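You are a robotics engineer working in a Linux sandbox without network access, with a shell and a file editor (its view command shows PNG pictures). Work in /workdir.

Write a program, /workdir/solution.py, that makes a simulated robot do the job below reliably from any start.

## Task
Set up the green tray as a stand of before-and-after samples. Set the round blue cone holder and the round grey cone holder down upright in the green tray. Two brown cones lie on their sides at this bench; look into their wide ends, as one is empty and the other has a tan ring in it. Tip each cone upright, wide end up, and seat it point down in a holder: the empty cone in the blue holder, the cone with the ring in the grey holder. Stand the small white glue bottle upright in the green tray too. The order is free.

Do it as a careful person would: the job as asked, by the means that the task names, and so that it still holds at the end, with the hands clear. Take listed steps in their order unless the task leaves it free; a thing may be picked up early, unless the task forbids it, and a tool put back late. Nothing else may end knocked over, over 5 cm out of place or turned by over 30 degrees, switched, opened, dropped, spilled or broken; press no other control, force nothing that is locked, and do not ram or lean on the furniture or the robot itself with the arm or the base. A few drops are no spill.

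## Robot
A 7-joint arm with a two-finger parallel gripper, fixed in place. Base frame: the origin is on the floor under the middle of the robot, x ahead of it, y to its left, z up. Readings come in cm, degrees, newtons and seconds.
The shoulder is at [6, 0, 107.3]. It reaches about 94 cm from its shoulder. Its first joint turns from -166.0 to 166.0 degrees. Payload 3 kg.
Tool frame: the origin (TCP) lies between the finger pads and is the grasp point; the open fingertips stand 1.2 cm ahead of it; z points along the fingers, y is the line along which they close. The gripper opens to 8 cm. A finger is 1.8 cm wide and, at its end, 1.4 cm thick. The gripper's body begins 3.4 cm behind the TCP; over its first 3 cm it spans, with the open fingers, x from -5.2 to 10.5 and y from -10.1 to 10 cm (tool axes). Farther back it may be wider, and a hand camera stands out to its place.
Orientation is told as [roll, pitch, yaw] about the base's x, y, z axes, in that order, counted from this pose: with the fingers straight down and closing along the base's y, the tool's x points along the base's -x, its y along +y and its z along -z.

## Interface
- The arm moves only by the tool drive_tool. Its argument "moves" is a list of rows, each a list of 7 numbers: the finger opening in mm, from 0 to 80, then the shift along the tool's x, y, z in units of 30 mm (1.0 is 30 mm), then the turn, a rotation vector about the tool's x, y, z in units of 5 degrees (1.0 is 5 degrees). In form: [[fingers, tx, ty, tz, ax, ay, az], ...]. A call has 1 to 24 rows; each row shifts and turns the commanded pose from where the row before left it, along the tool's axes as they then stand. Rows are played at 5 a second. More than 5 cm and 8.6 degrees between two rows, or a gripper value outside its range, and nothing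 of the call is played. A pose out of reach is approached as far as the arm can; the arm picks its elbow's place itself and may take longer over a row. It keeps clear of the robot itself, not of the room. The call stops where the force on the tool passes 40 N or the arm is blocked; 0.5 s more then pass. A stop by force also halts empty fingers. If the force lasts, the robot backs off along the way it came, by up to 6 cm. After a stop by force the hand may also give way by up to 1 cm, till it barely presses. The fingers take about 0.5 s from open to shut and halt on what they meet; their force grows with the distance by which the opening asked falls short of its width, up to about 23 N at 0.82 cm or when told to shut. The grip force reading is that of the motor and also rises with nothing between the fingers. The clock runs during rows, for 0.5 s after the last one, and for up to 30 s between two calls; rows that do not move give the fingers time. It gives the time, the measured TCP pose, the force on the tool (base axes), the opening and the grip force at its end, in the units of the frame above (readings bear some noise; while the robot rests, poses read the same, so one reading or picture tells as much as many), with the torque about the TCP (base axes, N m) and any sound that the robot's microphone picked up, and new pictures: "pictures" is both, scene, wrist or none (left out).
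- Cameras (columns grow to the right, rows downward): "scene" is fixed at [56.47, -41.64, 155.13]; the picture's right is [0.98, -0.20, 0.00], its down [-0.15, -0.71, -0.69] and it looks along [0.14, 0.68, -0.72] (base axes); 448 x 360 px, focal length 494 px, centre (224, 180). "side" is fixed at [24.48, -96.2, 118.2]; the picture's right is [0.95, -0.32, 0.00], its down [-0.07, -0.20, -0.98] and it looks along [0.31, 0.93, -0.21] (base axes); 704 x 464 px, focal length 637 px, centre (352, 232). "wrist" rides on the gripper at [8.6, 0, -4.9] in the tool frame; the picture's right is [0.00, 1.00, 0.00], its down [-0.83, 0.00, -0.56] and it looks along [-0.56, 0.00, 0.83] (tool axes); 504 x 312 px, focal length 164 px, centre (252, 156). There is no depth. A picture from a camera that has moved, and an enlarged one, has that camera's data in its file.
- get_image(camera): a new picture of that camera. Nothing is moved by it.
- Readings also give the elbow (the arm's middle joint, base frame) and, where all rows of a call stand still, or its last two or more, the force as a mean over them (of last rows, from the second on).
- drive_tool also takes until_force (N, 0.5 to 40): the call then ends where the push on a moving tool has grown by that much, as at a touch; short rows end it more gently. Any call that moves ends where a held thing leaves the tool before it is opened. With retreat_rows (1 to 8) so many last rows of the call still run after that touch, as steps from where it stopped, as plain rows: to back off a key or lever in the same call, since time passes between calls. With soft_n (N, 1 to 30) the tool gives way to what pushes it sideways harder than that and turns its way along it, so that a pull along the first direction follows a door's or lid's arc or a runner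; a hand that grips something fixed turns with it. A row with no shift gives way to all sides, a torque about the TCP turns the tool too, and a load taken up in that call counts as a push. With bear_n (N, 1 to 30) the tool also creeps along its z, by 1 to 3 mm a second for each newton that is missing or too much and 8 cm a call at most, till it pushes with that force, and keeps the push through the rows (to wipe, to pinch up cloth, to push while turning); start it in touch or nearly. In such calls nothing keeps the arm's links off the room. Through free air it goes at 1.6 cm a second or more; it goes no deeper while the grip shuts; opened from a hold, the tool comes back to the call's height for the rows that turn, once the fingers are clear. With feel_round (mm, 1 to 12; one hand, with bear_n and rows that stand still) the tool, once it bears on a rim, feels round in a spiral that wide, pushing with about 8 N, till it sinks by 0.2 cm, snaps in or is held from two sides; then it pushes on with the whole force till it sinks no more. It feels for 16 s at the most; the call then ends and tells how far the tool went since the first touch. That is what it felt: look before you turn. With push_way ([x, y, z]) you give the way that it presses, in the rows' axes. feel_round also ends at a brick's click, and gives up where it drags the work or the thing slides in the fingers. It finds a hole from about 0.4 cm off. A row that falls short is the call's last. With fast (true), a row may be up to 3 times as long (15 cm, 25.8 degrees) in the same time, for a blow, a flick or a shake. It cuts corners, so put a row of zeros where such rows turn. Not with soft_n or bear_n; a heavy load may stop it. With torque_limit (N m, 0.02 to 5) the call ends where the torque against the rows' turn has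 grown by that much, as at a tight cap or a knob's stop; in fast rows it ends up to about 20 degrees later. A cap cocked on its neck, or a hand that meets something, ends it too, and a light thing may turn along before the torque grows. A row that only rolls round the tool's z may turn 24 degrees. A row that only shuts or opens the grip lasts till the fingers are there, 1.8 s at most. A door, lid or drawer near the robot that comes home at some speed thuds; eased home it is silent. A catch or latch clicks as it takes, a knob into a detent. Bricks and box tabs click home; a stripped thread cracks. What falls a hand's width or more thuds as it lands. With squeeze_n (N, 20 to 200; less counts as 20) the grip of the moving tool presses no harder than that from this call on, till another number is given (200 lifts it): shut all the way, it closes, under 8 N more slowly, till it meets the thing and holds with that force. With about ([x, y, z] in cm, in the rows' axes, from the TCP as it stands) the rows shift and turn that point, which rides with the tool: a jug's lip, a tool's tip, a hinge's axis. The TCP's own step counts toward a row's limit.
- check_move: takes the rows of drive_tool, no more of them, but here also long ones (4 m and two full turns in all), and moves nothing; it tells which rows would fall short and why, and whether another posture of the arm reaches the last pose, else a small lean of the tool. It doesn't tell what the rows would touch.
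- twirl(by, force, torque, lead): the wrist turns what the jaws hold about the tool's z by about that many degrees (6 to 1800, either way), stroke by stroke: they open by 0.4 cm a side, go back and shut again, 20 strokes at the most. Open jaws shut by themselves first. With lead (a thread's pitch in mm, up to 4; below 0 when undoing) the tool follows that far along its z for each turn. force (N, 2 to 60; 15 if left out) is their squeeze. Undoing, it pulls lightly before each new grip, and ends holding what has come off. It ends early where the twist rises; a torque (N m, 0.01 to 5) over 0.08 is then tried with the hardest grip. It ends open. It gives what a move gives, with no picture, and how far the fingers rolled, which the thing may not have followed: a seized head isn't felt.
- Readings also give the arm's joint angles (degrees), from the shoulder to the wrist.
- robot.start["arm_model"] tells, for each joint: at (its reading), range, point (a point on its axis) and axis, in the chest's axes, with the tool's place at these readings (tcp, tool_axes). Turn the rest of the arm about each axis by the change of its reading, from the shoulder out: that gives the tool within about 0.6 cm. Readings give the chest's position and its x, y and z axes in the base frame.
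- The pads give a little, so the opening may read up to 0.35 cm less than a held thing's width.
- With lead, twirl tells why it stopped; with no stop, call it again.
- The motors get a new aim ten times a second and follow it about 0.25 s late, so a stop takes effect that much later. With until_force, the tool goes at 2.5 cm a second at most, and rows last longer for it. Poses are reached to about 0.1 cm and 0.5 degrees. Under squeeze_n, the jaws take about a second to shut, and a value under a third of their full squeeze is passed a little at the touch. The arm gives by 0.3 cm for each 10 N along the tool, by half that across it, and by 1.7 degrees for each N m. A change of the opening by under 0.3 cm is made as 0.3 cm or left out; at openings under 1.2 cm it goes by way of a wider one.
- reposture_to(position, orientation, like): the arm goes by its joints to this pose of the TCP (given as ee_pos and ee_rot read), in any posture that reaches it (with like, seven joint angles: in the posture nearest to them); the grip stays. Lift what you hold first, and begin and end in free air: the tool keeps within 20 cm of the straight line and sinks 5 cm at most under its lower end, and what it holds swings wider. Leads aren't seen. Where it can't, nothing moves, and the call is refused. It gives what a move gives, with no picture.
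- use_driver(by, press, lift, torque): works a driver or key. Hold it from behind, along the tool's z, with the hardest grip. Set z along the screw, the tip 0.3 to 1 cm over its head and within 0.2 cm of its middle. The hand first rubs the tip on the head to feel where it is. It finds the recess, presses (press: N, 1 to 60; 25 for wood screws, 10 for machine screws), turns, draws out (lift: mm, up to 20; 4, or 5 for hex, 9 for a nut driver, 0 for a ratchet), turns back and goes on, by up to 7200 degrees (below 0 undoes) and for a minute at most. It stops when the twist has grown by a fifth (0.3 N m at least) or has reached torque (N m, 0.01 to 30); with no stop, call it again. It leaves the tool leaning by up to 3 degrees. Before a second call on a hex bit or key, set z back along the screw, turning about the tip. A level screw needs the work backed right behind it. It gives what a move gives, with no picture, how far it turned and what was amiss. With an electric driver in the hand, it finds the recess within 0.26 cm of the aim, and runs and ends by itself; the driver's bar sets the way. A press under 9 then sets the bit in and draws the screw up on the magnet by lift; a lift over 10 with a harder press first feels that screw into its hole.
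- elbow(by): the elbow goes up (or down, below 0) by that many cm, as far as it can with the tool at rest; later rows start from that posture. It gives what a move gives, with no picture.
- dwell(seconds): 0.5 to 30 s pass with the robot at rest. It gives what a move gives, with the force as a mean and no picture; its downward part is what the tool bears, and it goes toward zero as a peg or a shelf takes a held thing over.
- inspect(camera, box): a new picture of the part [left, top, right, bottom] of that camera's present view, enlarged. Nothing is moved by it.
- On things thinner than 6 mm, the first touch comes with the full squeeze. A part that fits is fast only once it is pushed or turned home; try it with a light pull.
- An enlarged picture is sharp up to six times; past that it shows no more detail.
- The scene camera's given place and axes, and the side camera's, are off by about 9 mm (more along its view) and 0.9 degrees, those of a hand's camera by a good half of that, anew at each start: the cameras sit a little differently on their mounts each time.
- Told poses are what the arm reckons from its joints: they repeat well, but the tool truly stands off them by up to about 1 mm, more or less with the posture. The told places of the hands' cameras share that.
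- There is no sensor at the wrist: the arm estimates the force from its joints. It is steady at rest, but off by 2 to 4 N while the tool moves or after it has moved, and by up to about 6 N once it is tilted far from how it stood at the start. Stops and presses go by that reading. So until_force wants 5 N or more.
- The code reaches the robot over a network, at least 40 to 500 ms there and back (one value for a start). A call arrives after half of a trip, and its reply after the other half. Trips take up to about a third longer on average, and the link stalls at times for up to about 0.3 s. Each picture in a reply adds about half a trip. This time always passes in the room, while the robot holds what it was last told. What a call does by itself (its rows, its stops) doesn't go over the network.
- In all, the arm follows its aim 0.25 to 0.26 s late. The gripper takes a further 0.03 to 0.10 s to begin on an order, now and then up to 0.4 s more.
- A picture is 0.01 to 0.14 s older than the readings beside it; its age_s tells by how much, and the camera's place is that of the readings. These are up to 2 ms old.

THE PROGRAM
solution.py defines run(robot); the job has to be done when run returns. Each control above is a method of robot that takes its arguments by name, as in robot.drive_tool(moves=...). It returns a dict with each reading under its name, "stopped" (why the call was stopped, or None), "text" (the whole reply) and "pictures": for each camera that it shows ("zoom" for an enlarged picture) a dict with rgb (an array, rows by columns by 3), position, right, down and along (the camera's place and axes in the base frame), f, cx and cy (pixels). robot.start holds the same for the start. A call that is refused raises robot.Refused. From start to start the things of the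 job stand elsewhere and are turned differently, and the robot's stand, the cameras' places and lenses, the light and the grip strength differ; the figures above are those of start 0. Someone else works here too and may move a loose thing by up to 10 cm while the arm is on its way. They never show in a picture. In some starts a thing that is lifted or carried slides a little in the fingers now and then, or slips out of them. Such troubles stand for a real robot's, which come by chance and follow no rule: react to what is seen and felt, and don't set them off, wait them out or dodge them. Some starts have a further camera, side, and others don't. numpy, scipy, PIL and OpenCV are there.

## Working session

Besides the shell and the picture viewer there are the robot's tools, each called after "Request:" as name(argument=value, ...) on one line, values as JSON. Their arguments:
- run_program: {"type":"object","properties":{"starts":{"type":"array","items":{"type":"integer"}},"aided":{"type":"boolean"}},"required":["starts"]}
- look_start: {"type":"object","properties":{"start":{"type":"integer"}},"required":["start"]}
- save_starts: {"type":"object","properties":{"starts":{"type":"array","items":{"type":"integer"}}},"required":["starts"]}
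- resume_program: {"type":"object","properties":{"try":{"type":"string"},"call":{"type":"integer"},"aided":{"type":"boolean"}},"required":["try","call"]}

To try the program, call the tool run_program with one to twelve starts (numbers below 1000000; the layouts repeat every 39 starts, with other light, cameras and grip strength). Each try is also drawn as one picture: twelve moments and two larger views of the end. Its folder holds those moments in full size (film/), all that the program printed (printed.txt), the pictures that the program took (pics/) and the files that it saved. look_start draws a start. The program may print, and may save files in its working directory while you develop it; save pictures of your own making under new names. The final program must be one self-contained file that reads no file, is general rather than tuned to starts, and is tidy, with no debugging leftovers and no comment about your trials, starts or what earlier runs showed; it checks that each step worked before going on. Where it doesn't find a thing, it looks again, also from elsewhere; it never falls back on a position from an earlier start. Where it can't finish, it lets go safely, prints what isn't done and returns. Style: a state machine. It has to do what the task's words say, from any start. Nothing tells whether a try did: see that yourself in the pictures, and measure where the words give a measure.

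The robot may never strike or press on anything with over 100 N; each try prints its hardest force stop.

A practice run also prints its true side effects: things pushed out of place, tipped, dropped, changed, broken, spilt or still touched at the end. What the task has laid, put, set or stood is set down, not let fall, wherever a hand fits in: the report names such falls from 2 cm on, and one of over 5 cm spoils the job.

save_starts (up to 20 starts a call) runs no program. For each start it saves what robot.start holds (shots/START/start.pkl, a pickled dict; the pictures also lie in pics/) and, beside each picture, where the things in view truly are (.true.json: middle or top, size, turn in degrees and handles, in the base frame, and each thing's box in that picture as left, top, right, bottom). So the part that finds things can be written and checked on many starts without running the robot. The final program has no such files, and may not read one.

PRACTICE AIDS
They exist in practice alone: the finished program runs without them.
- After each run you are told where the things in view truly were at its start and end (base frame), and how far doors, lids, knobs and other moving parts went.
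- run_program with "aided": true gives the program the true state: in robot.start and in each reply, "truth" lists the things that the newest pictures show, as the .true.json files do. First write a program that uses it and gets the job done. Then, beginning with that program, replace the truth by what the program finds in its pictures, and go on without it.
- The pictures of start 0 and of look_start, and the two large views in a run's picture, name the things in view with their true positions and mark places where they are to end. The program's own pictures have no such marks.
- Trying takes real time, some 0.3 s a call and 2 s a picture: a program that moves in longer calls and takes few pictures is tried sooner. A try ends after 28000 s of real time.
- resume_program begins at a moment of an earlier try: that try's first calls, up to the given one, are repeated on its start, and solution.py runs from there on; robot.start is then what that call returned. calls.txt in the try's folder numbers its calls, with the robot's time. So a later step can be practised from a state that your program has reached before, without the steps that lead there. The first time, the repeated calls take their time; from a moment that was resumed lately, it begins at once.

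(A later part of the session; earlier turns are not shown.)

Request:
run_program(starts=[324,325,326,327,328,329,330,331,332,333,334,335], aided=false)

```text
start 324: the program ran to its end; ended at 282 s after 135 calls; force stops 0; side effects: none; picture: runs/033_start324/film.png
truly, at the start (base frame, cm): cone holder middle [53.6, 69.7, 77.6], turned -74.0 degrees; green packing tray top [13.0, 66.0, 75.4], turned 0.0 degrees; cone holder middle [33.0, 56.0, 77.6], turned 0.0 degrees; brown cone middle [45.2, 54.6, 76.8], turned 75.0 degrees; blue cone holder top [53.6, 69.7, 75.5], turned -74.0 degrees; finished cone middle [7.6, 58.7, 77.2], turned 175.0 degrees; grey cone holder top [33.0, 56.0, 75.5], turned 0.0 degrees; glue bottle middle [58.2, 52.8, 80.4], turned 15.0 degrees; green packing tray middle [13.0, 66.0, 77.5], turned 0.0 degrees; backpack strap middle [-11.2, 48.6, 67.6]
truly, at the end (base frame, cm): cone holder middle [13.0, 74.2, 78.0], turned -43.0 degrees; green packing tray top [13.0, 66.0, 75.4], turned 0.0 degrees; cone holder middle [18.6, 57.9, 78.0], turned 139.0 degrees; brown cone middle [13.0, 74.2, 80.8], turned 137.0 degrees; blue cone holder top [13.0, 74.2, 75.9], turned -43.0 degrees; finished cone middle [18.6, 57.9, 80.8], turned -101.0 degrees; grey cone holder top [18.6, 57.9, 75.9], turned 139.0 degrees; glue bottle middle [7.3, 66.1, 80.8], turned 151.0 degrees; green packing tray middle [13.0, 66.0, 77.5], turned 0.0 degrees; black backpack middle [-14.2, 74.6, 82.5], turned 0.0 degrees; tied cable coil middle [4.0, 91.5, 75.8], turned -60.0 degrees; marker pen middle [-2.5, 104.2, 115.4], turned -4.0 degrees; orange box middle [10.0, 105.7, 117.0], turned 6.0 degrees; blue label box middle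 [19.5, 106.5, 115.9], turned 6.0 degrees; drill feed lever middle [-35.3, 68.7, 111.5], turned to -0.0 degrees (shut 0.0, open 75.0); marker pen middle [32.5, 103.8, 115.4], turned 3.0 degrees
truly, parts that move: drill feed lever turns from 0 (shut) to 75 (open) degrees: -0 at the start, -0 to -0 on the way, -0 at the end
The stand of samples is set up.

start 325: the program ran to its end; ended at 291 s after 133 calls; force stops 0; side effects: none; picture: runs/033_start325/film.png
truly, at the start (base frame, cm): cone holder middle [49.7, 76.0, 77.6], turned 81.0 degrees; green packing tray top [13.0, 66.0, 75.4], turned 0.0 degrees; cone holder middle [35.9, 71.1, 77.6], turned 86.0 degrees; brown cone middle [45.2, 54.6, 76.8], turned 75.0 degrees; blue cone holder top [49.7, 76.0, 75.5], turned 81.0 degrees; finished cone middle [7.6, 58.7, 77.2], turned 175.0 degrees; grey cone holder top [35.9, 71.1, 75.5], turned 86.0 degrees; glue bottle middle [57.3, 61.1, 80.4], turned 120.0 degrees
truly, at the end (base frame, cm): cone holder middle [13.1, 58.0, 78.0], turned -95.0 degrees; green packing tray top [13.0, 66.0, 75.4], turned 0.0 degrees; cone holder middle [7.5, 74.3, 78.0], turned 89.0 degrees; brown cone middle [13.1, 58.0, 80.8], turned 145.0 degrees; finished cone middle [7.5, 74.3, 80.8], turned -151.0 degrees; grey cone holder top [7.5, 74.3, 75.9], turned 89.0 degrees; glue bottle middle [18.4, 65.9, 80.8], turned -4.0 degrees; green packing tray middle [13.0, 66.0, 77.5], turned 0.0 degrees; black backpack middle [-14.2, 74.6, 82.5], turned 0.0 degrees; tied cable coil middle [4.0, 91.5, 75.8], turned -60.0 degrees; orange box middle [10.0, 105.7, 117.0], turned 6.0 degrees; marker pen middle [-2.5, 104.2, 115.4], turned -4.0 degrees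; blue label box middle [19.5, 106.5, 115.9], turned 6.0 degrees; marker pen middle [32.5, 103.8, 115.4], turned 3.0 degrees
The stand of samples is set up.

start 326: the program ran to its end; ended at 314 s after 162 calls; force stops 0; side effects: none; picture: runs/033_start326/film.png
truly, at the start (base frame, cm): cone holder middle [34.2, 85.3, 77.6], turned 76.0 degrees; green packing tray top [13.8, 62.8, 75.4], turned 0.0 degrees; cone holder middle [47.1, 75.1, 77.6], turned 123.0 degrees; brown cone middle [45.2, 54.6, 76.8], turned 75.0 degrees; blue cone holder top [34.2, 85.3, 75.5], turned 76.0 degrees; finished cone middle [8.4, 55.5, 77.2], turned 175.0 degrees; grey cone holder top [47.1, 75.1, 75.5], turned 123.0 degrees; glue bottle middle [57.2, 52.2, 80.4], turned 48.0 degrees; green packing tray middle [13.8, 62.8, 77.5], turned 0.0 degrees; black backpack middle [-14.2, 74.6, 82.5], turned 0.0 degrees; backpack strap middle [-11.2, 48.6, 67.6]; backpack strap middle [-19.7, 48.5, 64.6]
truly, at the end (base frame, cm): cone holder middle [13.8, 54.8, 78.0], turned -96.0 degrees; green packing tray top [13.8, 62.8, 75.4], turned 0.0 degrees; cone holder middle [7.8, 71.3, 78.0], turned -171.0 degrees; brown cone middle [13.8, 54.8, 80.8], turned 144.0 degrees; blue cone holder top [13.8, 54.8, 75.9], turned -96.0 degrees; finished cone middle [7.8, 71.3, 80.8], turned -111.0 degrees; grey cone holder top [7.8, 71.3, 75.9], turned -171.0 degrees; glue bottle middle [19.4, 62.8, 80.8], turned 7.0 degrees; green packing tray middle [13.8, 62.8, 77.5], turned 0.0 degrees; black backpack middle [-14.2, 74.6, 82.5], turned 0.0 degrees; tied cable coil middle [4.0, 91.5, 75.8], turned -60.0 degrees; orange box middle [10.0, 105.7, 117.0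], turned 6.0 degrees; marker pen middle [-2.5, 104.2, 115.4], turned -4.0 degrees
The blue holder slipped out of the fingers.
The stand of samples is set up.

start 327: the program ran to its end; ended at 298 s after 149 calls; force stops 0; side effects: none; picture: runs/033_start327/film.png
truly, at the start (base frame, cm): cone holder middle [96.1, 12.8, 77.6], turned -104.0 degrees; green packing tray top [55.8, 37.5, 75.4], turned -45.0 degrees; cone holder middle [62.9, 16.3, 77.6], turned -45.0 degrees; brown cone middle [70.6, 6.7, 76.8], turned 30.0 degrees; blue cone holder top [96.1, 12.8, 75.5], turned -104.0 degrees; finished cone middle [46.9, 36.2, 77.2], turned 130.0 degrees; grey cone holder top [62.9, 16.3, 75.5], turned -45.0 degrees; glue bottle middle [84.8, -1.5, 80.4], turned 53.0 degrees; green packing tray middle [55.8, 37.5, 77.5], turned -45.0 degrees; black backpack middle [42.7, 62.8, 82.5], turned -45.0 degrees; backpack strap middle [26.4, 42.3, 67.6]
truly, at the end (base frame, cm): cone holder middle [61.9, 43.6, 78.0], turned -139.0 degrees; green packing tray top [55.9, 37.5, 75.4], turned -45.0 degrees; cone holder middle [54.1, 27.8, 78.0], turned -90.0 degrees; brown cone middle [61.9, 43.6, 80.8], turned 101.0 degrees; blue cone holder top [61.9, 43.6, 75.9], turned -139.0 degrees; finished cone middle [54.1, 27.8, 80.8], turned -150.0 degrees; grey cone holder top [54.1, 27.8, 75.9], turned -90.0 degrees; glue bottle middle [51.9, 41.1, 80.8], turned -177.0 degrees; green packing tray middle [55.9, 37.5, 77.5], turned -45.0 degrees; black backpack middle [42.7, 62.8, 82.5], turned -45.0 degrees; tied cable coil middle [67.5, 61.9, 75.8], turned -105.0 degrees; orange box middle [81.8, 67.7, 117.0], turned -39.0 degrees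; marker pen middle [71.9, 75.5, 115.4], turned -49.0 degrees; blue label box middle [89.1, 61.6, 115.9], turned -39.0 degrees; marker pen middle [96.4, 50.5, 115.4], turned -42.0 degrees
truly, parts that move: drill feed lever turns from 0 (shut) to 75 (open) degrees: -0 at the start, -0 to -0 on the way, -0 at the end
The stand of samples is set up.

start 328: the program ran to its end; ended at 246 s after 129 calls; force stops 0; side effects: none; picture: runs/033_start328/film.png
truly, at the start (base frame, cm): cone holder middle [59.0, 71.0, 77.6], turned 90.0 degrees; green packing tray top [13.0, 66.0, 75.4], turned 0.0 degrees; cone holder middle [36.3, 79.8, 77.6], turned -50.0 degrees; brown cone middle [45.2, 54.6, 76.8], turned 75.0 degrees; blue cone holder top [59.0, 71.0, 75.5], turned 90.0 degrees; finished cone middle [7.6, 58.7, 77.2], turned 175.0 degrees; grey cone holder top [36.3, 79.8, 75.5], turned -50.0 degrees; glue bottle middle [56.9, 61.3, 80.4], turned 177.0 degrees
truly, at the end (base frame, cm): cone holder middle [13.1, 57.7, 78.0], turned -26.0 degrees; green packing tray top [13.0, 66.0, 75.4], turned 0.0 degrees; cone holder middle [7.5, 74.2, 78.0], turned 30.0 degrees; brown cone middle [13.1, 57.7, 80.8], turned 154.0 degrees; blue cone holder top [13.1, 57.7, 75.9], turned -26.0 degrees; finished cone middle [7.5, 74.2, 80.8], turned -150.0 degrees; grey cone holder top [7.5, 74.2, 75.9], turned 30.0 degrees; glue bottle middle [18.5, 74.2, 80.8], turned -159.0 degrees; green packing tray middle [13.0, 66.0, 77.5], turned 0.0 degrees; black backpack middle [-14.2, 74.6, 82.5], turned 0.0 degrees; tied cable coil middle [4.0, 91.5, 75.8], turned -60.0 degrees; orange box middle [10.0, 105.7, 117.0], turned 6.0 degrees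; marker pen middle [-2.5, 104.2, 115.4], turned -4.0 degrees; blue label box middle [19.5, 106.5, 115.9], turned 6.0 degrees; marker pen middle [32.5, 103.8, 115.4], turned 3.0 degrees
truly, parts that move: drill feed lever turns from 0 (shut) to 75 (open) degrees: -0 at the start, -0 to -0 on the way, -0 at the end
The stand of samples is set up.

start 329: the program ran to its end; ended at 405 s after 181 calls; force stops 0; side effects: none; picture: runs/033_start329/film.png
truly, at the start (base frame, cm): cone holder middle [58.9, 62.7, 77.6], turned 19.0 degrees; green packing tray top [13.0, 66.0, 75.4], turned 0.0 degrees; cone holder middle [33.0, 56.0, 77.6], turned 0.0 degrees; brown cone middle [45.2, 54.6, 76.8], turned 75.0 degrees; blue cone holder top [58.9, 62.7, 75.5], turned 19.0 degrees; finished cone middle [7.6, 58.7, 77.2], turned 175.0 degrees; grey cone holder top [33.0, 56.0, 75.5], turned 0.0 degrees; glue bottle middle [51.3, 74.1, 80.4], turned -21.0 degrees; green packing tray middle [13.0, 66.0, 77.5], turned 0.0 degrees
truly, at the end (base frame, cm): cone holder middle [12.9, 74.4, 78.0], turned 79.0 degrees; green packing tray top [13.0, 66.0, 75.4], turned 0.0 degrees; cone holder middle [18.5, 58.0, 78.0], turned 137.0 degrees; brown cone middle [12.9, 74.4, 80.8], turned 139.0 degrees; blue cone holder top [12.9, 74.4, 75.9], turned 79.0 degrees; finished cone middle [18.5, 58.0, 80.8], turned -103.0 degrees; grey cone holder top [18.5, 58.0, 75.9], turned 137.0 degrees; glue bottle middle [7.4, 66.0, 80.8], turned 95.0 degrees; green packing tray middle [13.0, 66.0, 77.5], turned 0.0 degrees; black backpack middle [-14.2, 74.6, 82.5], turned 0.0 degrees; tied cable coil middle [4.0, 91.5, 75.8], turned -60.0 degrees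; marker pen middle [-2.5, 104.2, 115.4], turned -4.0 degrees; orange box middle [10.0, 105.7, 117.0], turned 6.0 degrees; blue label box middle [19.5, 106.5, 115.9], turned 6.0 degrees; marker pen middle [32.5, 103.8, 115.4], turned 3.0 degrees; drill feed lever middle [-35.3, 68.7, 111.5], turned to -0.0 degrees (shut 0.0, open 75.0)
truly, parts that move: drill feed lever turns from 0 (shut) to 75 (open) degrees: -0 at the start, -0 to -0 on the way, -0 at the end; drill switch turns from -12 (shut) to 12 (open) degrees: -12 at the start, -12 to -12 on the way, -12 at the end; drill quill slides from 0 (shut) to 46 (open) mm: -0 at the start, -0 to -0 on the way, -0 at the end; drill chuck turns from 0 (shut) to 360 (open) degrees: 0 at the start, 0 to 0 on the way, 0 at the end
The stand of samples is set up.

start 330: the program ran to its end; ended at 295 s after 144 calls; force stops 0; side effects: none; picture: runs/033_start330/film.png
truly, at the start (base frame, cm): cone holder middle [34.1, 85.8, 77.6], turned -15.0 degrees; green packing tray top [13.0, 66.0, 75.4], turned 0.0 degrees; cone holder middle [33.0, 56.0, 77.6], turned 0.0 degrees; brown cone middle [45.2, 54.6, 76.8], turned 75.0 degrees; blue cone holder top [34.1, 85.8, 75.5], turned -15.0 degrees; finished cone middle [7.6, 58.7, 77.2], turned 175.0 degrees; grey cone holder top [33.0, 56.0, 75.5], turned 0.0 degrees; glue bottle middle [55.8, 58.2, 80.4], turned -5.0 degrees
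truly, at the end (base frame, cm): cone holder middle [12.8, 74.1, 78.0], turned 22.0 degrees; green packing tray top [13.0, 66.0, 75.4], turned 0.0 degrees; cone holder middle [18.7, 58.0, 78.0], turned 138.0 degrees; brown cone middle [12.8, 74.1, 80.8], turned 142.0 degrees; blue cone holder top [12.8, 74.1, 75.9], turned 22.0 degrees; finished cone middle [18.7, 58.0, 80.8], turned -102.0 degrees; grey cone holder top [18.7, 58.0, 75.9], turned 138.0 degrees; glue bottle middle [18.6, 66.1, 80.8], turned -43.0 degrees; green packing tray middle [13.0, 66.0, 77.5], turned 0.0 degrees; black backpack middle [-14.2, 74.6, 82.5], turned 0.0 degrees; tied cable coil middle [4.0, 91.5, 75.8], turned -60.0 degrees; orange box middle [10.0, 105.7, 117.0], turned 6.0 degrees; marker pen middle [-2.5, 104.2, 115.4], turned -4.0 degrees; blue label box middle [19.5, 106.5, 115.9], turned 6.0 degrees; marker pen middle [32.5, 103.8, 115.4], turned 3.0 degrees
The stand of samples is set up.

start 331: the program ran to its end; ended at 256 s after 127 calls; force stops 0; side effects: none; picture: runs/033_start331/film.png
truly, at the start (base frame, cm): cone holder middle [46.9, 73.2, 77.6], turned -88.0 degrees; green packing tray top [13.0, 71.0, 75.4], turned 0.0 degrees; cone holder middle [33.0, 61.0, 77.6], turned 0.0 degrees; brown cone middle [45.2, 59.6, 76.8], turned 75.0 degrees; blue cone holder top [46.9, 73.2, 75.5], turned -88.0 degrees; finished cone middle [7.6, 63.7, 77.2], turned 175.0 degrees; grey cone holder top [33.0, 61.0, 75.5], turned 0.0 degrees; glue bottle middle [58.2, 71.7, 80.4], turned -161.0 degrees; drill switch middle [-42.0, 62.8, 106.4], turned to -12.0 degrees (shut -12.0, open 12.0); drill feed lever middle [-35.3, 73.7, 111.5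], turned to -0.0 degrees (shut 0.0, open 75.0); drill quill middle [-42.0, 68.0, 102.0], slid to -0.0 (shut 0.0, open 4.6); backpack strap middle [-11.2, 53.6, 67.6]; drill chuck middle [-42.0, 68.0, 95.0], turned to 0.0 degrees (shut 0.0, open 360.0); black backpack middle [-14.2, 79.6, 82.5], turned 0.0 degrees; backpack strap middle [-19.7, 53.5, 64.6]
truly, at the end (base frame, cm): cone holder middle [12.9, 62.7, 78.0], turned 143.0 degrees; green packing tray top [13.0, 71.0, 75.4], turned 0.0 degrees; cone holder middle [7.4, 79.0, 78.0], turned -91.0 degrees; brown cone middle [12.9, 62.7, 80.8], turned 143.0 degrees; blue cone holder top [12.9, 62.7, 75.9], turned 143.0 degrees; finished cone middle [7.4, 79.0, 80.8], turned -151.0 degrees; grey cone holder top [7.4, 79.0, 75.9], turned -91.0 degrees; glue bottle middle [18.7, 70.8, 80.8], turned -20.0 degrees; green packing tray middle [13.0, 71.0, 77.5], turned 0.0 degrees; black backpack middle [-14.2, 79.6, 82.5], turned 0.0 degrees; tied cable coil middle [4.0, 96.5, 75.8], turned -60.0 degrees; orange box middle [10.0, 110.7, 117.0], turned 6.0 degrees; marker pen middle [-2.5, 109.2, 115.4], turned -4.0 degrees; blue label box middle [19.5, 111.5, 115.9], turned 6.0 degrees
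truly, parts that move: drill switch turns from -12 (shut) to 12 (open) degrees: -12 at the start, -12 to -12 on the way, -12 at the end; drill feed lever turns from 0 (shut) to 75 (open) degrees: -0 at the start, -0 to -0 on the way, -0 at the end; drill quill slides from 0 (shut) to 46 (open) mm: -0 at the start, -0 to -0 on the way, -0 at the end; drill chuck turns from 0 (shut) to 360 (open) degrees: 0 at the start, 0 to 0 on the way, 0 at the end
The stand of samples is set up.

start 332: the program ran to its end; ended at 248 s after 127 calls; force stops 0; side effects: none; picture: runs/033_start332/film.png
truly, at the start (base frame, cm): cone holder middle [40.8, 74.5, 77.6], turned 122.0 degrees; green packing tray top [13.0, 66.0, 75.4], turned 0.0 degrees; cone holder middle [33.0, 56.0, 77.6], turned 0.0 degrees; brown cone middle [45.2, 54.6, 76.8], turned 75.0 degrees; blue cone holder top [40.8, 74.5, 75.5], turned 122.0 degrees; finished cone middle [7.6, 58.7, 77.2], turned 175.0 degrees; grey cone holder top [33.0, 56.0, 75.5], turned 0.0 degrees; glue bottle middle [58.5, 72.0, 80.4], turned 111.0 degrees
truly, at the end (base frame, cm): cone holder middle [13.1, 57.9, 78.0], turned 143.0 degrees; green packing tray top [13.0, 66.0, 75.4], turned 0.0 degrees; cone holder middle [12.9, 74.1, 78.0], turned 84.0 degrees; brown cone middle [13.1, 57.9, 80.8], turned 143.0 degrees; blue cone holder top [13.1, 57.9, 75.9], turned 143.0 degrees; finished cone middle [12.9, 74.1, 80.8], turned 144.0 degrees; grey cone holder top [12.9, 74.1, 75.9], turned 84.0 degrees; glue bottle middle [18.6, 65.7, 80.8], turned 114.0 degrees; green packing tray middle [13.0, 66.0, 77.5], turned 0.0 degrees; black backpack middle [-14.2, 74.6, 82.5], turned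 0.0 degrees; tied cable coil middle [4.0, 91.5, 75.8], turned -60.0 degrees; orange box middle [10.0, 105.7, 117.0], turned 6.0 degrees; marker pen middle [-2.5, 104.2, 115.4], turned -4.0 degrees; blue label box middle [19.5, 106.5, 115.9], turned 6.0 degrees; marker pen middle [32.5, 103.8, 115.4], turned 3.0 degrees
The stand of samples is set up.

start 333: the program did not end by itself; ended at 209 s after 93 calls; force stops 0; side effects: none; picture: runs/033_start333/film.png
truly, at the start (base frame, cm): cone holder middle [37.3, 79.0, 77.6], turned -19.0 degrees; green packing tray top [13.0, 71.0, 75.4], turned 0.0 degrees; cone holder middle [33.0, 61.0, 77.6], turned 0.0 degrees; brown cone middle [45.2, 59.6, 76.8], turned 75.0 degrees; blue cone holder top [37.3, 79.0, 75.5], turned -19.0 degrees; finished cone middle [7.6, 63.7, 77.2], turned 175.0 degrees; grey cone holder top [33.0, 61.0, 75.5], turned 0.0 degrees; glue bottle middle [48.6, 75.1, 80.4], turned -53.0 degrees
truly, at the end (base frame, cm): cone holder middle [37.3, 79.0, 77.6], turned -19.0 degrees; green packing tray top [13.0, 71.0, 75.4], turned 0.0 degrees; cone holder middle [7.5, 79.1, 78.0], turned -91.0 degrees; brown cone middle [45.2, 59.6, 76.8], turned 75.0 degrees; blue cone holder top [37.3, 79.0, 75.5], turned -19.0 degrees; finished cone middle [7.5, 79.1, 80.8], turned -151.0 degrees; grey cone holder top [7.5, 79.1, 75.9], turned -91.0 degrees; glue bottle middle [48.6, 75.1, 80.4], turned -53.0 degrees; green packing tray middle [13.0, 71.0, 77.5], turned 0.0 degrees; tied cable coil middle [4.0, 96.5, 75.8], turned -60.0 degrees; black backpack middle [-14.2, 79.6, 82.5], turned 0.0 degrees; white rag middle [1.9, 109.4, 78.8], its own corners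 [[-6.7, 108.1, 79.1], [-0.9, 117.3, 79.1], [10.6, 110.4, 79.1], [4.1, 102.9, 75.1]], 90% lying open; backpack strap middle [-11.2, 53.6, 67.6]; blue label box middle [19.5, 111.5, 115.9], turned 6.0 degrees
truly, parts that move: drill chuck turns from 0 (shut) to 360 (open) degrees: 0 at the start, 0 to 0 on the way, 0 at the end; drill feed lever turns from 0 (shut) to 75 (open) degrees: -0 at the start, -0 to -0 on the way, -0 at the end

start 334: the program ran to its end; ended at 307 s after 135 calls; force stops 0; side effects: none; picture: runs/033_start334/film.png
truly, at the start (base frame, cm): cone holder middle [43.3, 68.8, 77.6], turned -42.0 degrees; green packing tray top [13.0, 66.0, 75.4], turned 0.0 degrees; cone holder middle [33.0, 56.0, 77.6], turned 0.0 degrees; brown cone middle [45.2, 54.6, 76.8], turned 75.0 degrees; blue cone holder top [43.3, 68.8, 75.5], turned -42.0 degrees; finished cone middle [7.6, 58.7, 77.2], turned 175.0 degrees; grey cone holder top [33.0, 56.0, 75.5], turned 0.0 degrees; glue bottle middle [66.1, 53.8, 80.4], turned 0.0 degrees; green packing tray middle [13.0, 66.0, 77.5], turned 0.0 degrees
truly, at the end (base frame, cm): cone holder middle [13.0, 57.8, 78.0], turned -36.0 degrees; green packing tray top [13.0, 66.0, 75.4], turned 0.0 degrees; cone holder middle [13.0, 74.1, 78.0], turned 29.0 degrees; brown cone middle [13.0, 57.8, 80.8], turned 144.0 degrees; blue cone holder top [13.0, 57.8, 75.9], turned -36.0 degrees; finished cone middle [13.0, 74.1, 80.8], turned 149.0 degrees; grey cone holder top [13.0, 74.1, 75.9], turned 29.0 degrees; glue bottle middle [18.6, 65.9, 80.8], turned 50.0 degrees; green packing tray middle [13.0, 66.0, 77.5], turned 0.0 degrees; black backpack middle [-14.2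, 74.6, 82.5], turned 0.0 degrees; tied cable coil middle [4.0, 91.5, 75.8], turned -60.0 degrees
truly, parts that move: drill feed lever turns from 0 (shut) to 75 (open) degrees: -0 at the start, -0 to -0 on the way, -0 at the end
The stand of samples is set up.

start 335: the program ran to its end; ended at 339 s after 150 calls; force stops 0; side effects: none; picture: runs/033_start335/film.png
truly, at the start (base frame, cm): cone holder middle [92.7, 27.3, 77.6], turned -61.0 degrees; green packing tray top [55.8, 37.5, 75.4], turned -45.0 degrees; cone holder middle [78.1, 30.2, 77.6], turned -38.0 degrees; brown cone middle [70.6, 6.7, 76.8], turned 30.0 degrees; blue cone holder top [92.7, 27.3, 75.5], turned -61.0 degrees; finished cone middle [46.9, 36.2, 77.2], turned 130.0 degrees; grey cone holder top [78.1, 30.2, 75.5], turned -38.0 degrees; glue bottle middle [89.8, 7.1, 80.4], turned -112.0 degrees; green packing tray middle [55.8, 37.5, 77.5], turned -45.0 degrees; black backpack middle [42.7, 62.8, 82.5], turned -45.0 degrees; backpack strap middle [26.4, 42.3, 67.6]; backpack strap middle [20.3, 48.2, 64.6]; drill feed lever middle [23.6, 73.5, 111.5], turned to -0.0 degrees (shut 0.0, open 75.0)
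truly, at the end (base frame, cm): cone holder middle [61.5, 43.2, 78.0], turned 38.0 degrees; green packing tray top [55.9, 37.5, 75.4], turned -45.0 degrees; cone holder middle [53.9, 27.8, 78.0], turned -29.0 degrees; brown cone middle [61.5, 43.2, 80.8], turned -142.0 degrees; blue cone holder top [61.5, 43.2, 75.9], turned 38.0 degrees; finished cone middle [53.9, 27.8, 80.8], turned -149.0 degrees; grey cone holder top [53.9, 27.8, 75.9], turned -29.0 degrees; glue bottle middle [55.7, 37.5, 80.8], turned 122.0 degrees; green packing tray middle [55.9, 37.5, 77.5], turned -45.0 degrees; black backpack middle [42.7, 62.8, 82.5], turned -45.0 degrees; tied cable coil middle [67.5, 61.9, 75.8], turned -105.0 degrees; orange box middle [81.8, 67.7, 117.0], turned -39.0 degrees; marker pen middle [71.9, 75.5, 115.4], turned -49.0 degrees; blue label box middle [89.1, 61.6, 115.9], turned -39.0 degrees; marker pen middle [96.4, 50.5, 115.4], turned -42.0 degrees; drill feed lever middle [23.6, 73.5, 111.5], turned to -0.0 degrees (shut 0.0, open 75.0)
truly, parts that move: drill feed lever turns from 0 (shut) to 75 (open) degrees: -0 at the start, -0 to -0 on the way, -0 at the end
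The stand of samples is set up.
```

```bash
cd /workdir/runs/033_start333; ls; cat printed.txt; tail -12 calls.txt | cut -c1-250
```

```text
calls.txt
film
film.png
pics
printed.txt
solution.py
82 192.4 s drive_tool
83 193.8 s drive_tool
84 195.4 s drive_tool
85 195.5 s get_image
86 195.9 s check_move
87 200.1 s drive_tool
88 200.2 s get_image
89 201.7 s drive_tool
90 205.2 s drive_tool
91 206.6 s drive_tool
92 208.8 s drive_tool
93 208.8 s get_image
```

View /workdir/runs/033_start333/film.png

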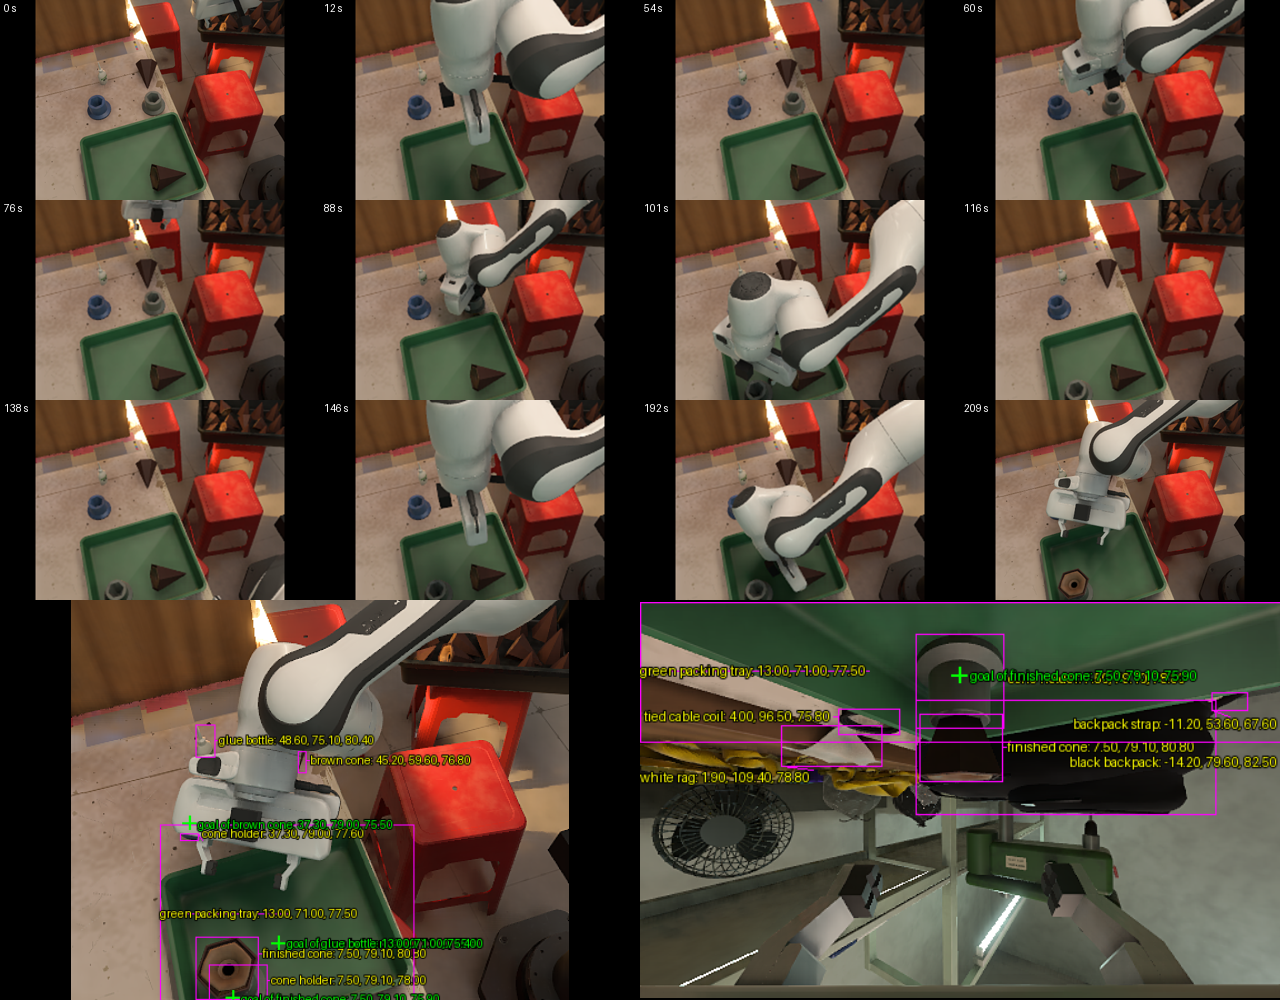

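```bash
cd /workdir; cat exp/devlog.py; cat runs/033_start333/calls.txt | tr '\n' ';' | cut -c1-3500; ls runs/033_start333/pics | tail -5; free -m; dmesg 2>/dev/null | tail -5; ulimit -a | head -20
```

```text
# ======== development wrapper (not part of the final program)
def run(robot):
    import pickle, time, traceback
    np.set_printoptions(suppress=True,precision=2,linewidth=200)
    out=open('dev.txt','w'); LOG=[]; last={}
    def P(*a): print(*a,file=out,flush=True)
    def tp(T):
        o={}
        for t in T or []:
            n=t['name']
            if n=='green packing tray':
                c=t.get('top',t.get('centre')); o['green tray']=np.array([c[0],c[1],77.5]),t
            if n in('blue cone holder','grey cone holder'):
                c=np.array(t.get('top',t.get('centre'))); hs=[h for h in T if h['name']=='cone holder']
                h=min(hs,key=lambda h:np.linalg.norm(h['centre']-c)) if hs else None
                if h and np.linalg.norm(h['centre']-c)<3: o[n[:4]+' holder']=np.array(h['centre']),h
            if n=='glue bottle': o[n]=np.array(t['centre']),t
            if n in('brown cone','finished cone') and t['centre'][2]>70: o['empty cone' if n[0]=='b' else 'ring cone']=np.array(t['centre']),t
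        return o
    class R:
        Refused=robot.Refused; start=robot.start
        def __getattr__(s,k):
            def f(**kw):
                o=getattr(robot,k)(**kw)
                if k in('get_image','inspect'):
                    last['truth']=tp(o.get('truth')); LOG.append(dict(pic=list(o['pictures'].values())[0],truth=o.get('truth'),state=last.get('state'),opening=job.arm.opening,error=job.eyes.error,poses=dict(job.scene.poses),move=job.move and dict(vars(job.move))))
                elif k=='check_move':
                    if 'every row' not in o['text']: P('      check:',o['text'].split('truth')[0][:260].replace('\n',' '))
                else:
                    last['o']=o
                    if o['stopped'] and 'as was asked' not in o['stopped']: P('      STOP',o['stopped'][:200],o['ft_force'])
                    elif o['stopped']: P('      touch z=%.2f'%o['ee_pos'][2],o['ft_force'])
                return o
            return f
    def desc(T):
        r,a=polar(T[:3,3]); z=T[:3,2]
        return 'r%.1f a%.0f z%.1f tilt%.0f to%.0f'%(r,a,T[2,3],np.degrees(np.arccos(min(1,-z[2]))),wrap(heading(z)-a))
    def off(name):
        t=last.get('truth',{}).get(name)
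        if t is None or name not in job.scene.poses: return ''
        p=job.scene.poses[name]; sh=SHAPES[name]; c=apply(p,np.array([[0,0,sh.middle[2]]]))[0]
        per={TRAY:180,HOLDER:60,BOTTLE:180,CONE:60}[sh]
        return '%s err %s yaw %.0f tilt %.0f/%s'%(name[:5],c-t[0],(heading(p[:3,0])-t[1].get('yaw',0)+per/2)%per-per/2,lean(p),t[1].get('tilt'))
    job=Job(R())
    def wrapstate(n):
        g=getattr(job,n)
        def f():
            last['state']=n; t=time.process_time(); s=g(); o=last.get('o',robot.start); m=job.move
            x=''
            if n=='plan' and m: x='%s final=%d | %s | %s'%(m.name,m.final,desc(m.origin@m.grip),desc(m.goal@m.grip))
            if n in('approach','carry','place') and m: x=off(m.name)+' op %.2f q %s'%(job.arm.opening,np.round(o['joint angles']).astype(int))
            if n=='tow': x='%s op %.2f'%(desc(job.arm.pose),job.arm.opening)
            if n=='grasp': x='op %.2f'%job.arm.opening
            if n in('survey','identify','review','search'): x='%s %s\n      '%(job.eyes.error,len(job.scene.furniture))+'\n      '.join('%s %s %s'%(k,job.scene.middle(k),off(k)) for k in job.scene.poses)
            P('%-8s -> %-8s t=%.0f cpu=%.1f pic=%d %s'%(n,s and s.name,o['time_s'],time.process_time()-t,len(LOG),x)); return s
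        setattr(job,n,f)
    for n in 'survey identify plan approach grasp carry tow place search review leave'.split(): wrapstate(n)
    def spy(obj,n,fmt):
        g=getattr(obj,n)
        def f(*a,**k):
            r=g(*a,**k); x=fmt(r,*a,**k)
            if x: P('     ',x)
            return r
        setattr(obj,n,f)
    spy(job.eyes,'track',lambda r,name,v,closely=False: r.name not in('SAME','HIDDEN') or (closely and r.name!='SAME') and 1 and '' if False else ('track %s %s %s'%(name,r.name,off(name)) if r.name in('MOVED','GONE') or (closely and r.name=='HIDDEN') else ''))
    spy(job.eyes,'find',lambda r,name,*a,**k: '' if r and last['state']=='survey' else 'find %s %s %s'%(name,r,off(name) if r else ''))
    spy(job.eyes,'grip_now',lambda r,name,g,v: '' if r is g else 'slid %.2f %.1f'%difference(inverse(r),inverse(g)))
    spy(job.eyes,'ring_evidence',lambda r,name,v: 'ring %s %s'%(name,r))
    spy(job.arm,'untwist',lambda r,g: 'UNTWIST %s'%np.round(job.arm.joints))
    spy(job.arm,'travel',lambda r,g,*a: '' if r else 'travel FAILED %s from %s'%(desc(g),desc(job.arm.pose)))
    try: job.run()
    except Exception: P(traceback.format_exc()); raise
    finally: pickle.dump(dict(start=robot.start,log=LOG,furniture=job.scene.furniture),open('data.pkl','wb'))
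1 0.7 s check_move;2 0.8 s check_move;3 6.2 s drive_tool;4 8.2 s drive_tool;5 8.2 s get_image;6 8.5 s check_move;7 12.4 s drive_tool;8 12.5 s get_image;9 12.7 s check_move;10 16.7 s drive_tool;11 16.9 s get_image;12 17.3 s check_move;13 20.7 s drive_tool;14 20.8 s get_image;15 20.9 s inspect;16 21.1 s check_move;17 23.9 s drive_tool;18 24.0 s get_image;19 24.1 s inspect;20 54.2 s check_move;21 54.3 s check_move;22 59.7 s drive_tool;23 63.7 s drive_tool;24 63.8 s get_image;25 64.2 s check_move;26 69.2 s drive_tool;27 69.3 s get_image;28 75.8 s check_move;29 78.6 s drive_tool;30 78.7 s get_image;31 80.6 s drive_tool;32 80.7 s get_image;33 82.2 s drive_tool;34 85.0 s drive_tool;35 86.4 s drive_tool;36 88.0 s drive_tool;37 88.1 s get_image;38 88.7 s check_move;39 94.2 s drive_tool;40 94.2 s get_image;41 95.8 s drive_tool;42 97.5 s drive_tool;43 98.9 s drive_tool;44 101.1 s drive_tool;45 101.2 s get_image;46 103.8 s check_move;47 106.6 s drive_tool;48 106.7 s get_image;49 107.1 s check_move;50 111.5 s drive_tool;51 111.6 s get_image;52 111.8 s check_move;53 115.6 s drive_tool;54 115.7 s get_image;55 118.8 s check_move;56 118.9 s check_move;57 124.3 s drive_tool;58 125.9 s drive_tool;59 126.0 s get_image;60 126.2 s check_move;61 130.0 s drive_tool;62 130.0 s get_image;63 137.6 s check_move;64 137.7 s check_move;65 143.1 s drive_tool;66 145.7 s drive_tool;67 145.8 s get_image;68 145.9 s check_move;69 148.9 s drive_tool;70 149.0 s get_image;71 149.1 s inspect;72 149.3 s check_move;73 152.1 s drive_tool;74 152.2 s get_image;75 152.3 s inspect;76 181.5 s check_move;77 186.2 s drive_tool;78 186.3 s get_image;79 188.1 s drive_tool;80 188.2 s get_image;81 189.6 s drive_tool;82 192.4 s drive_tool;83 193.8 s drive_tool;84 195.4 s drive_tool;85 195.5 s get_image;86 195.9 s check_move;87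 200.1 s drive_tool;88 200.2 s get_image;89 201.7 s drive_tool;90 205.2 s drive_tool;91 206.6 s drive_tool;92 208.8 s drive_tool;93 208.8 s get_image;
103_wrist.png
106_wrist.json
106_wrist.png
112_wrist.json
112_wrist.png
               total        used        free      shared  buff/cache   available
Mem:            3984         349        3603          13         253        3635
Swap:              0           0           0
real-time non-blocking time  (microseconds, -R) unlimited
core file size              (blocks, -c) 0
data seg size               (kbytes, -d) unlimited
scheduling priority                 (-e) 0
file size                   (blocks, -f) unlimited
pending signals                     (-i) 15873
max locked memory           (kbytes, -l) 8192
max memory size             (kbytes, -m) unlimited
open files                          (-n) 20000
pipe size                (512 bytes, -p) 8
POSIX message queues         (bytes, -q) 819200
real-time priority                  (-r) 0
stack size                  (kbytes, -s) 8192
cpu time                   (seconds, -t) unlimited
max user processes                  (-u) 15873
virtual memory              (kbytes, -v) unlimited
file locks                          (-x) unlimited
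```

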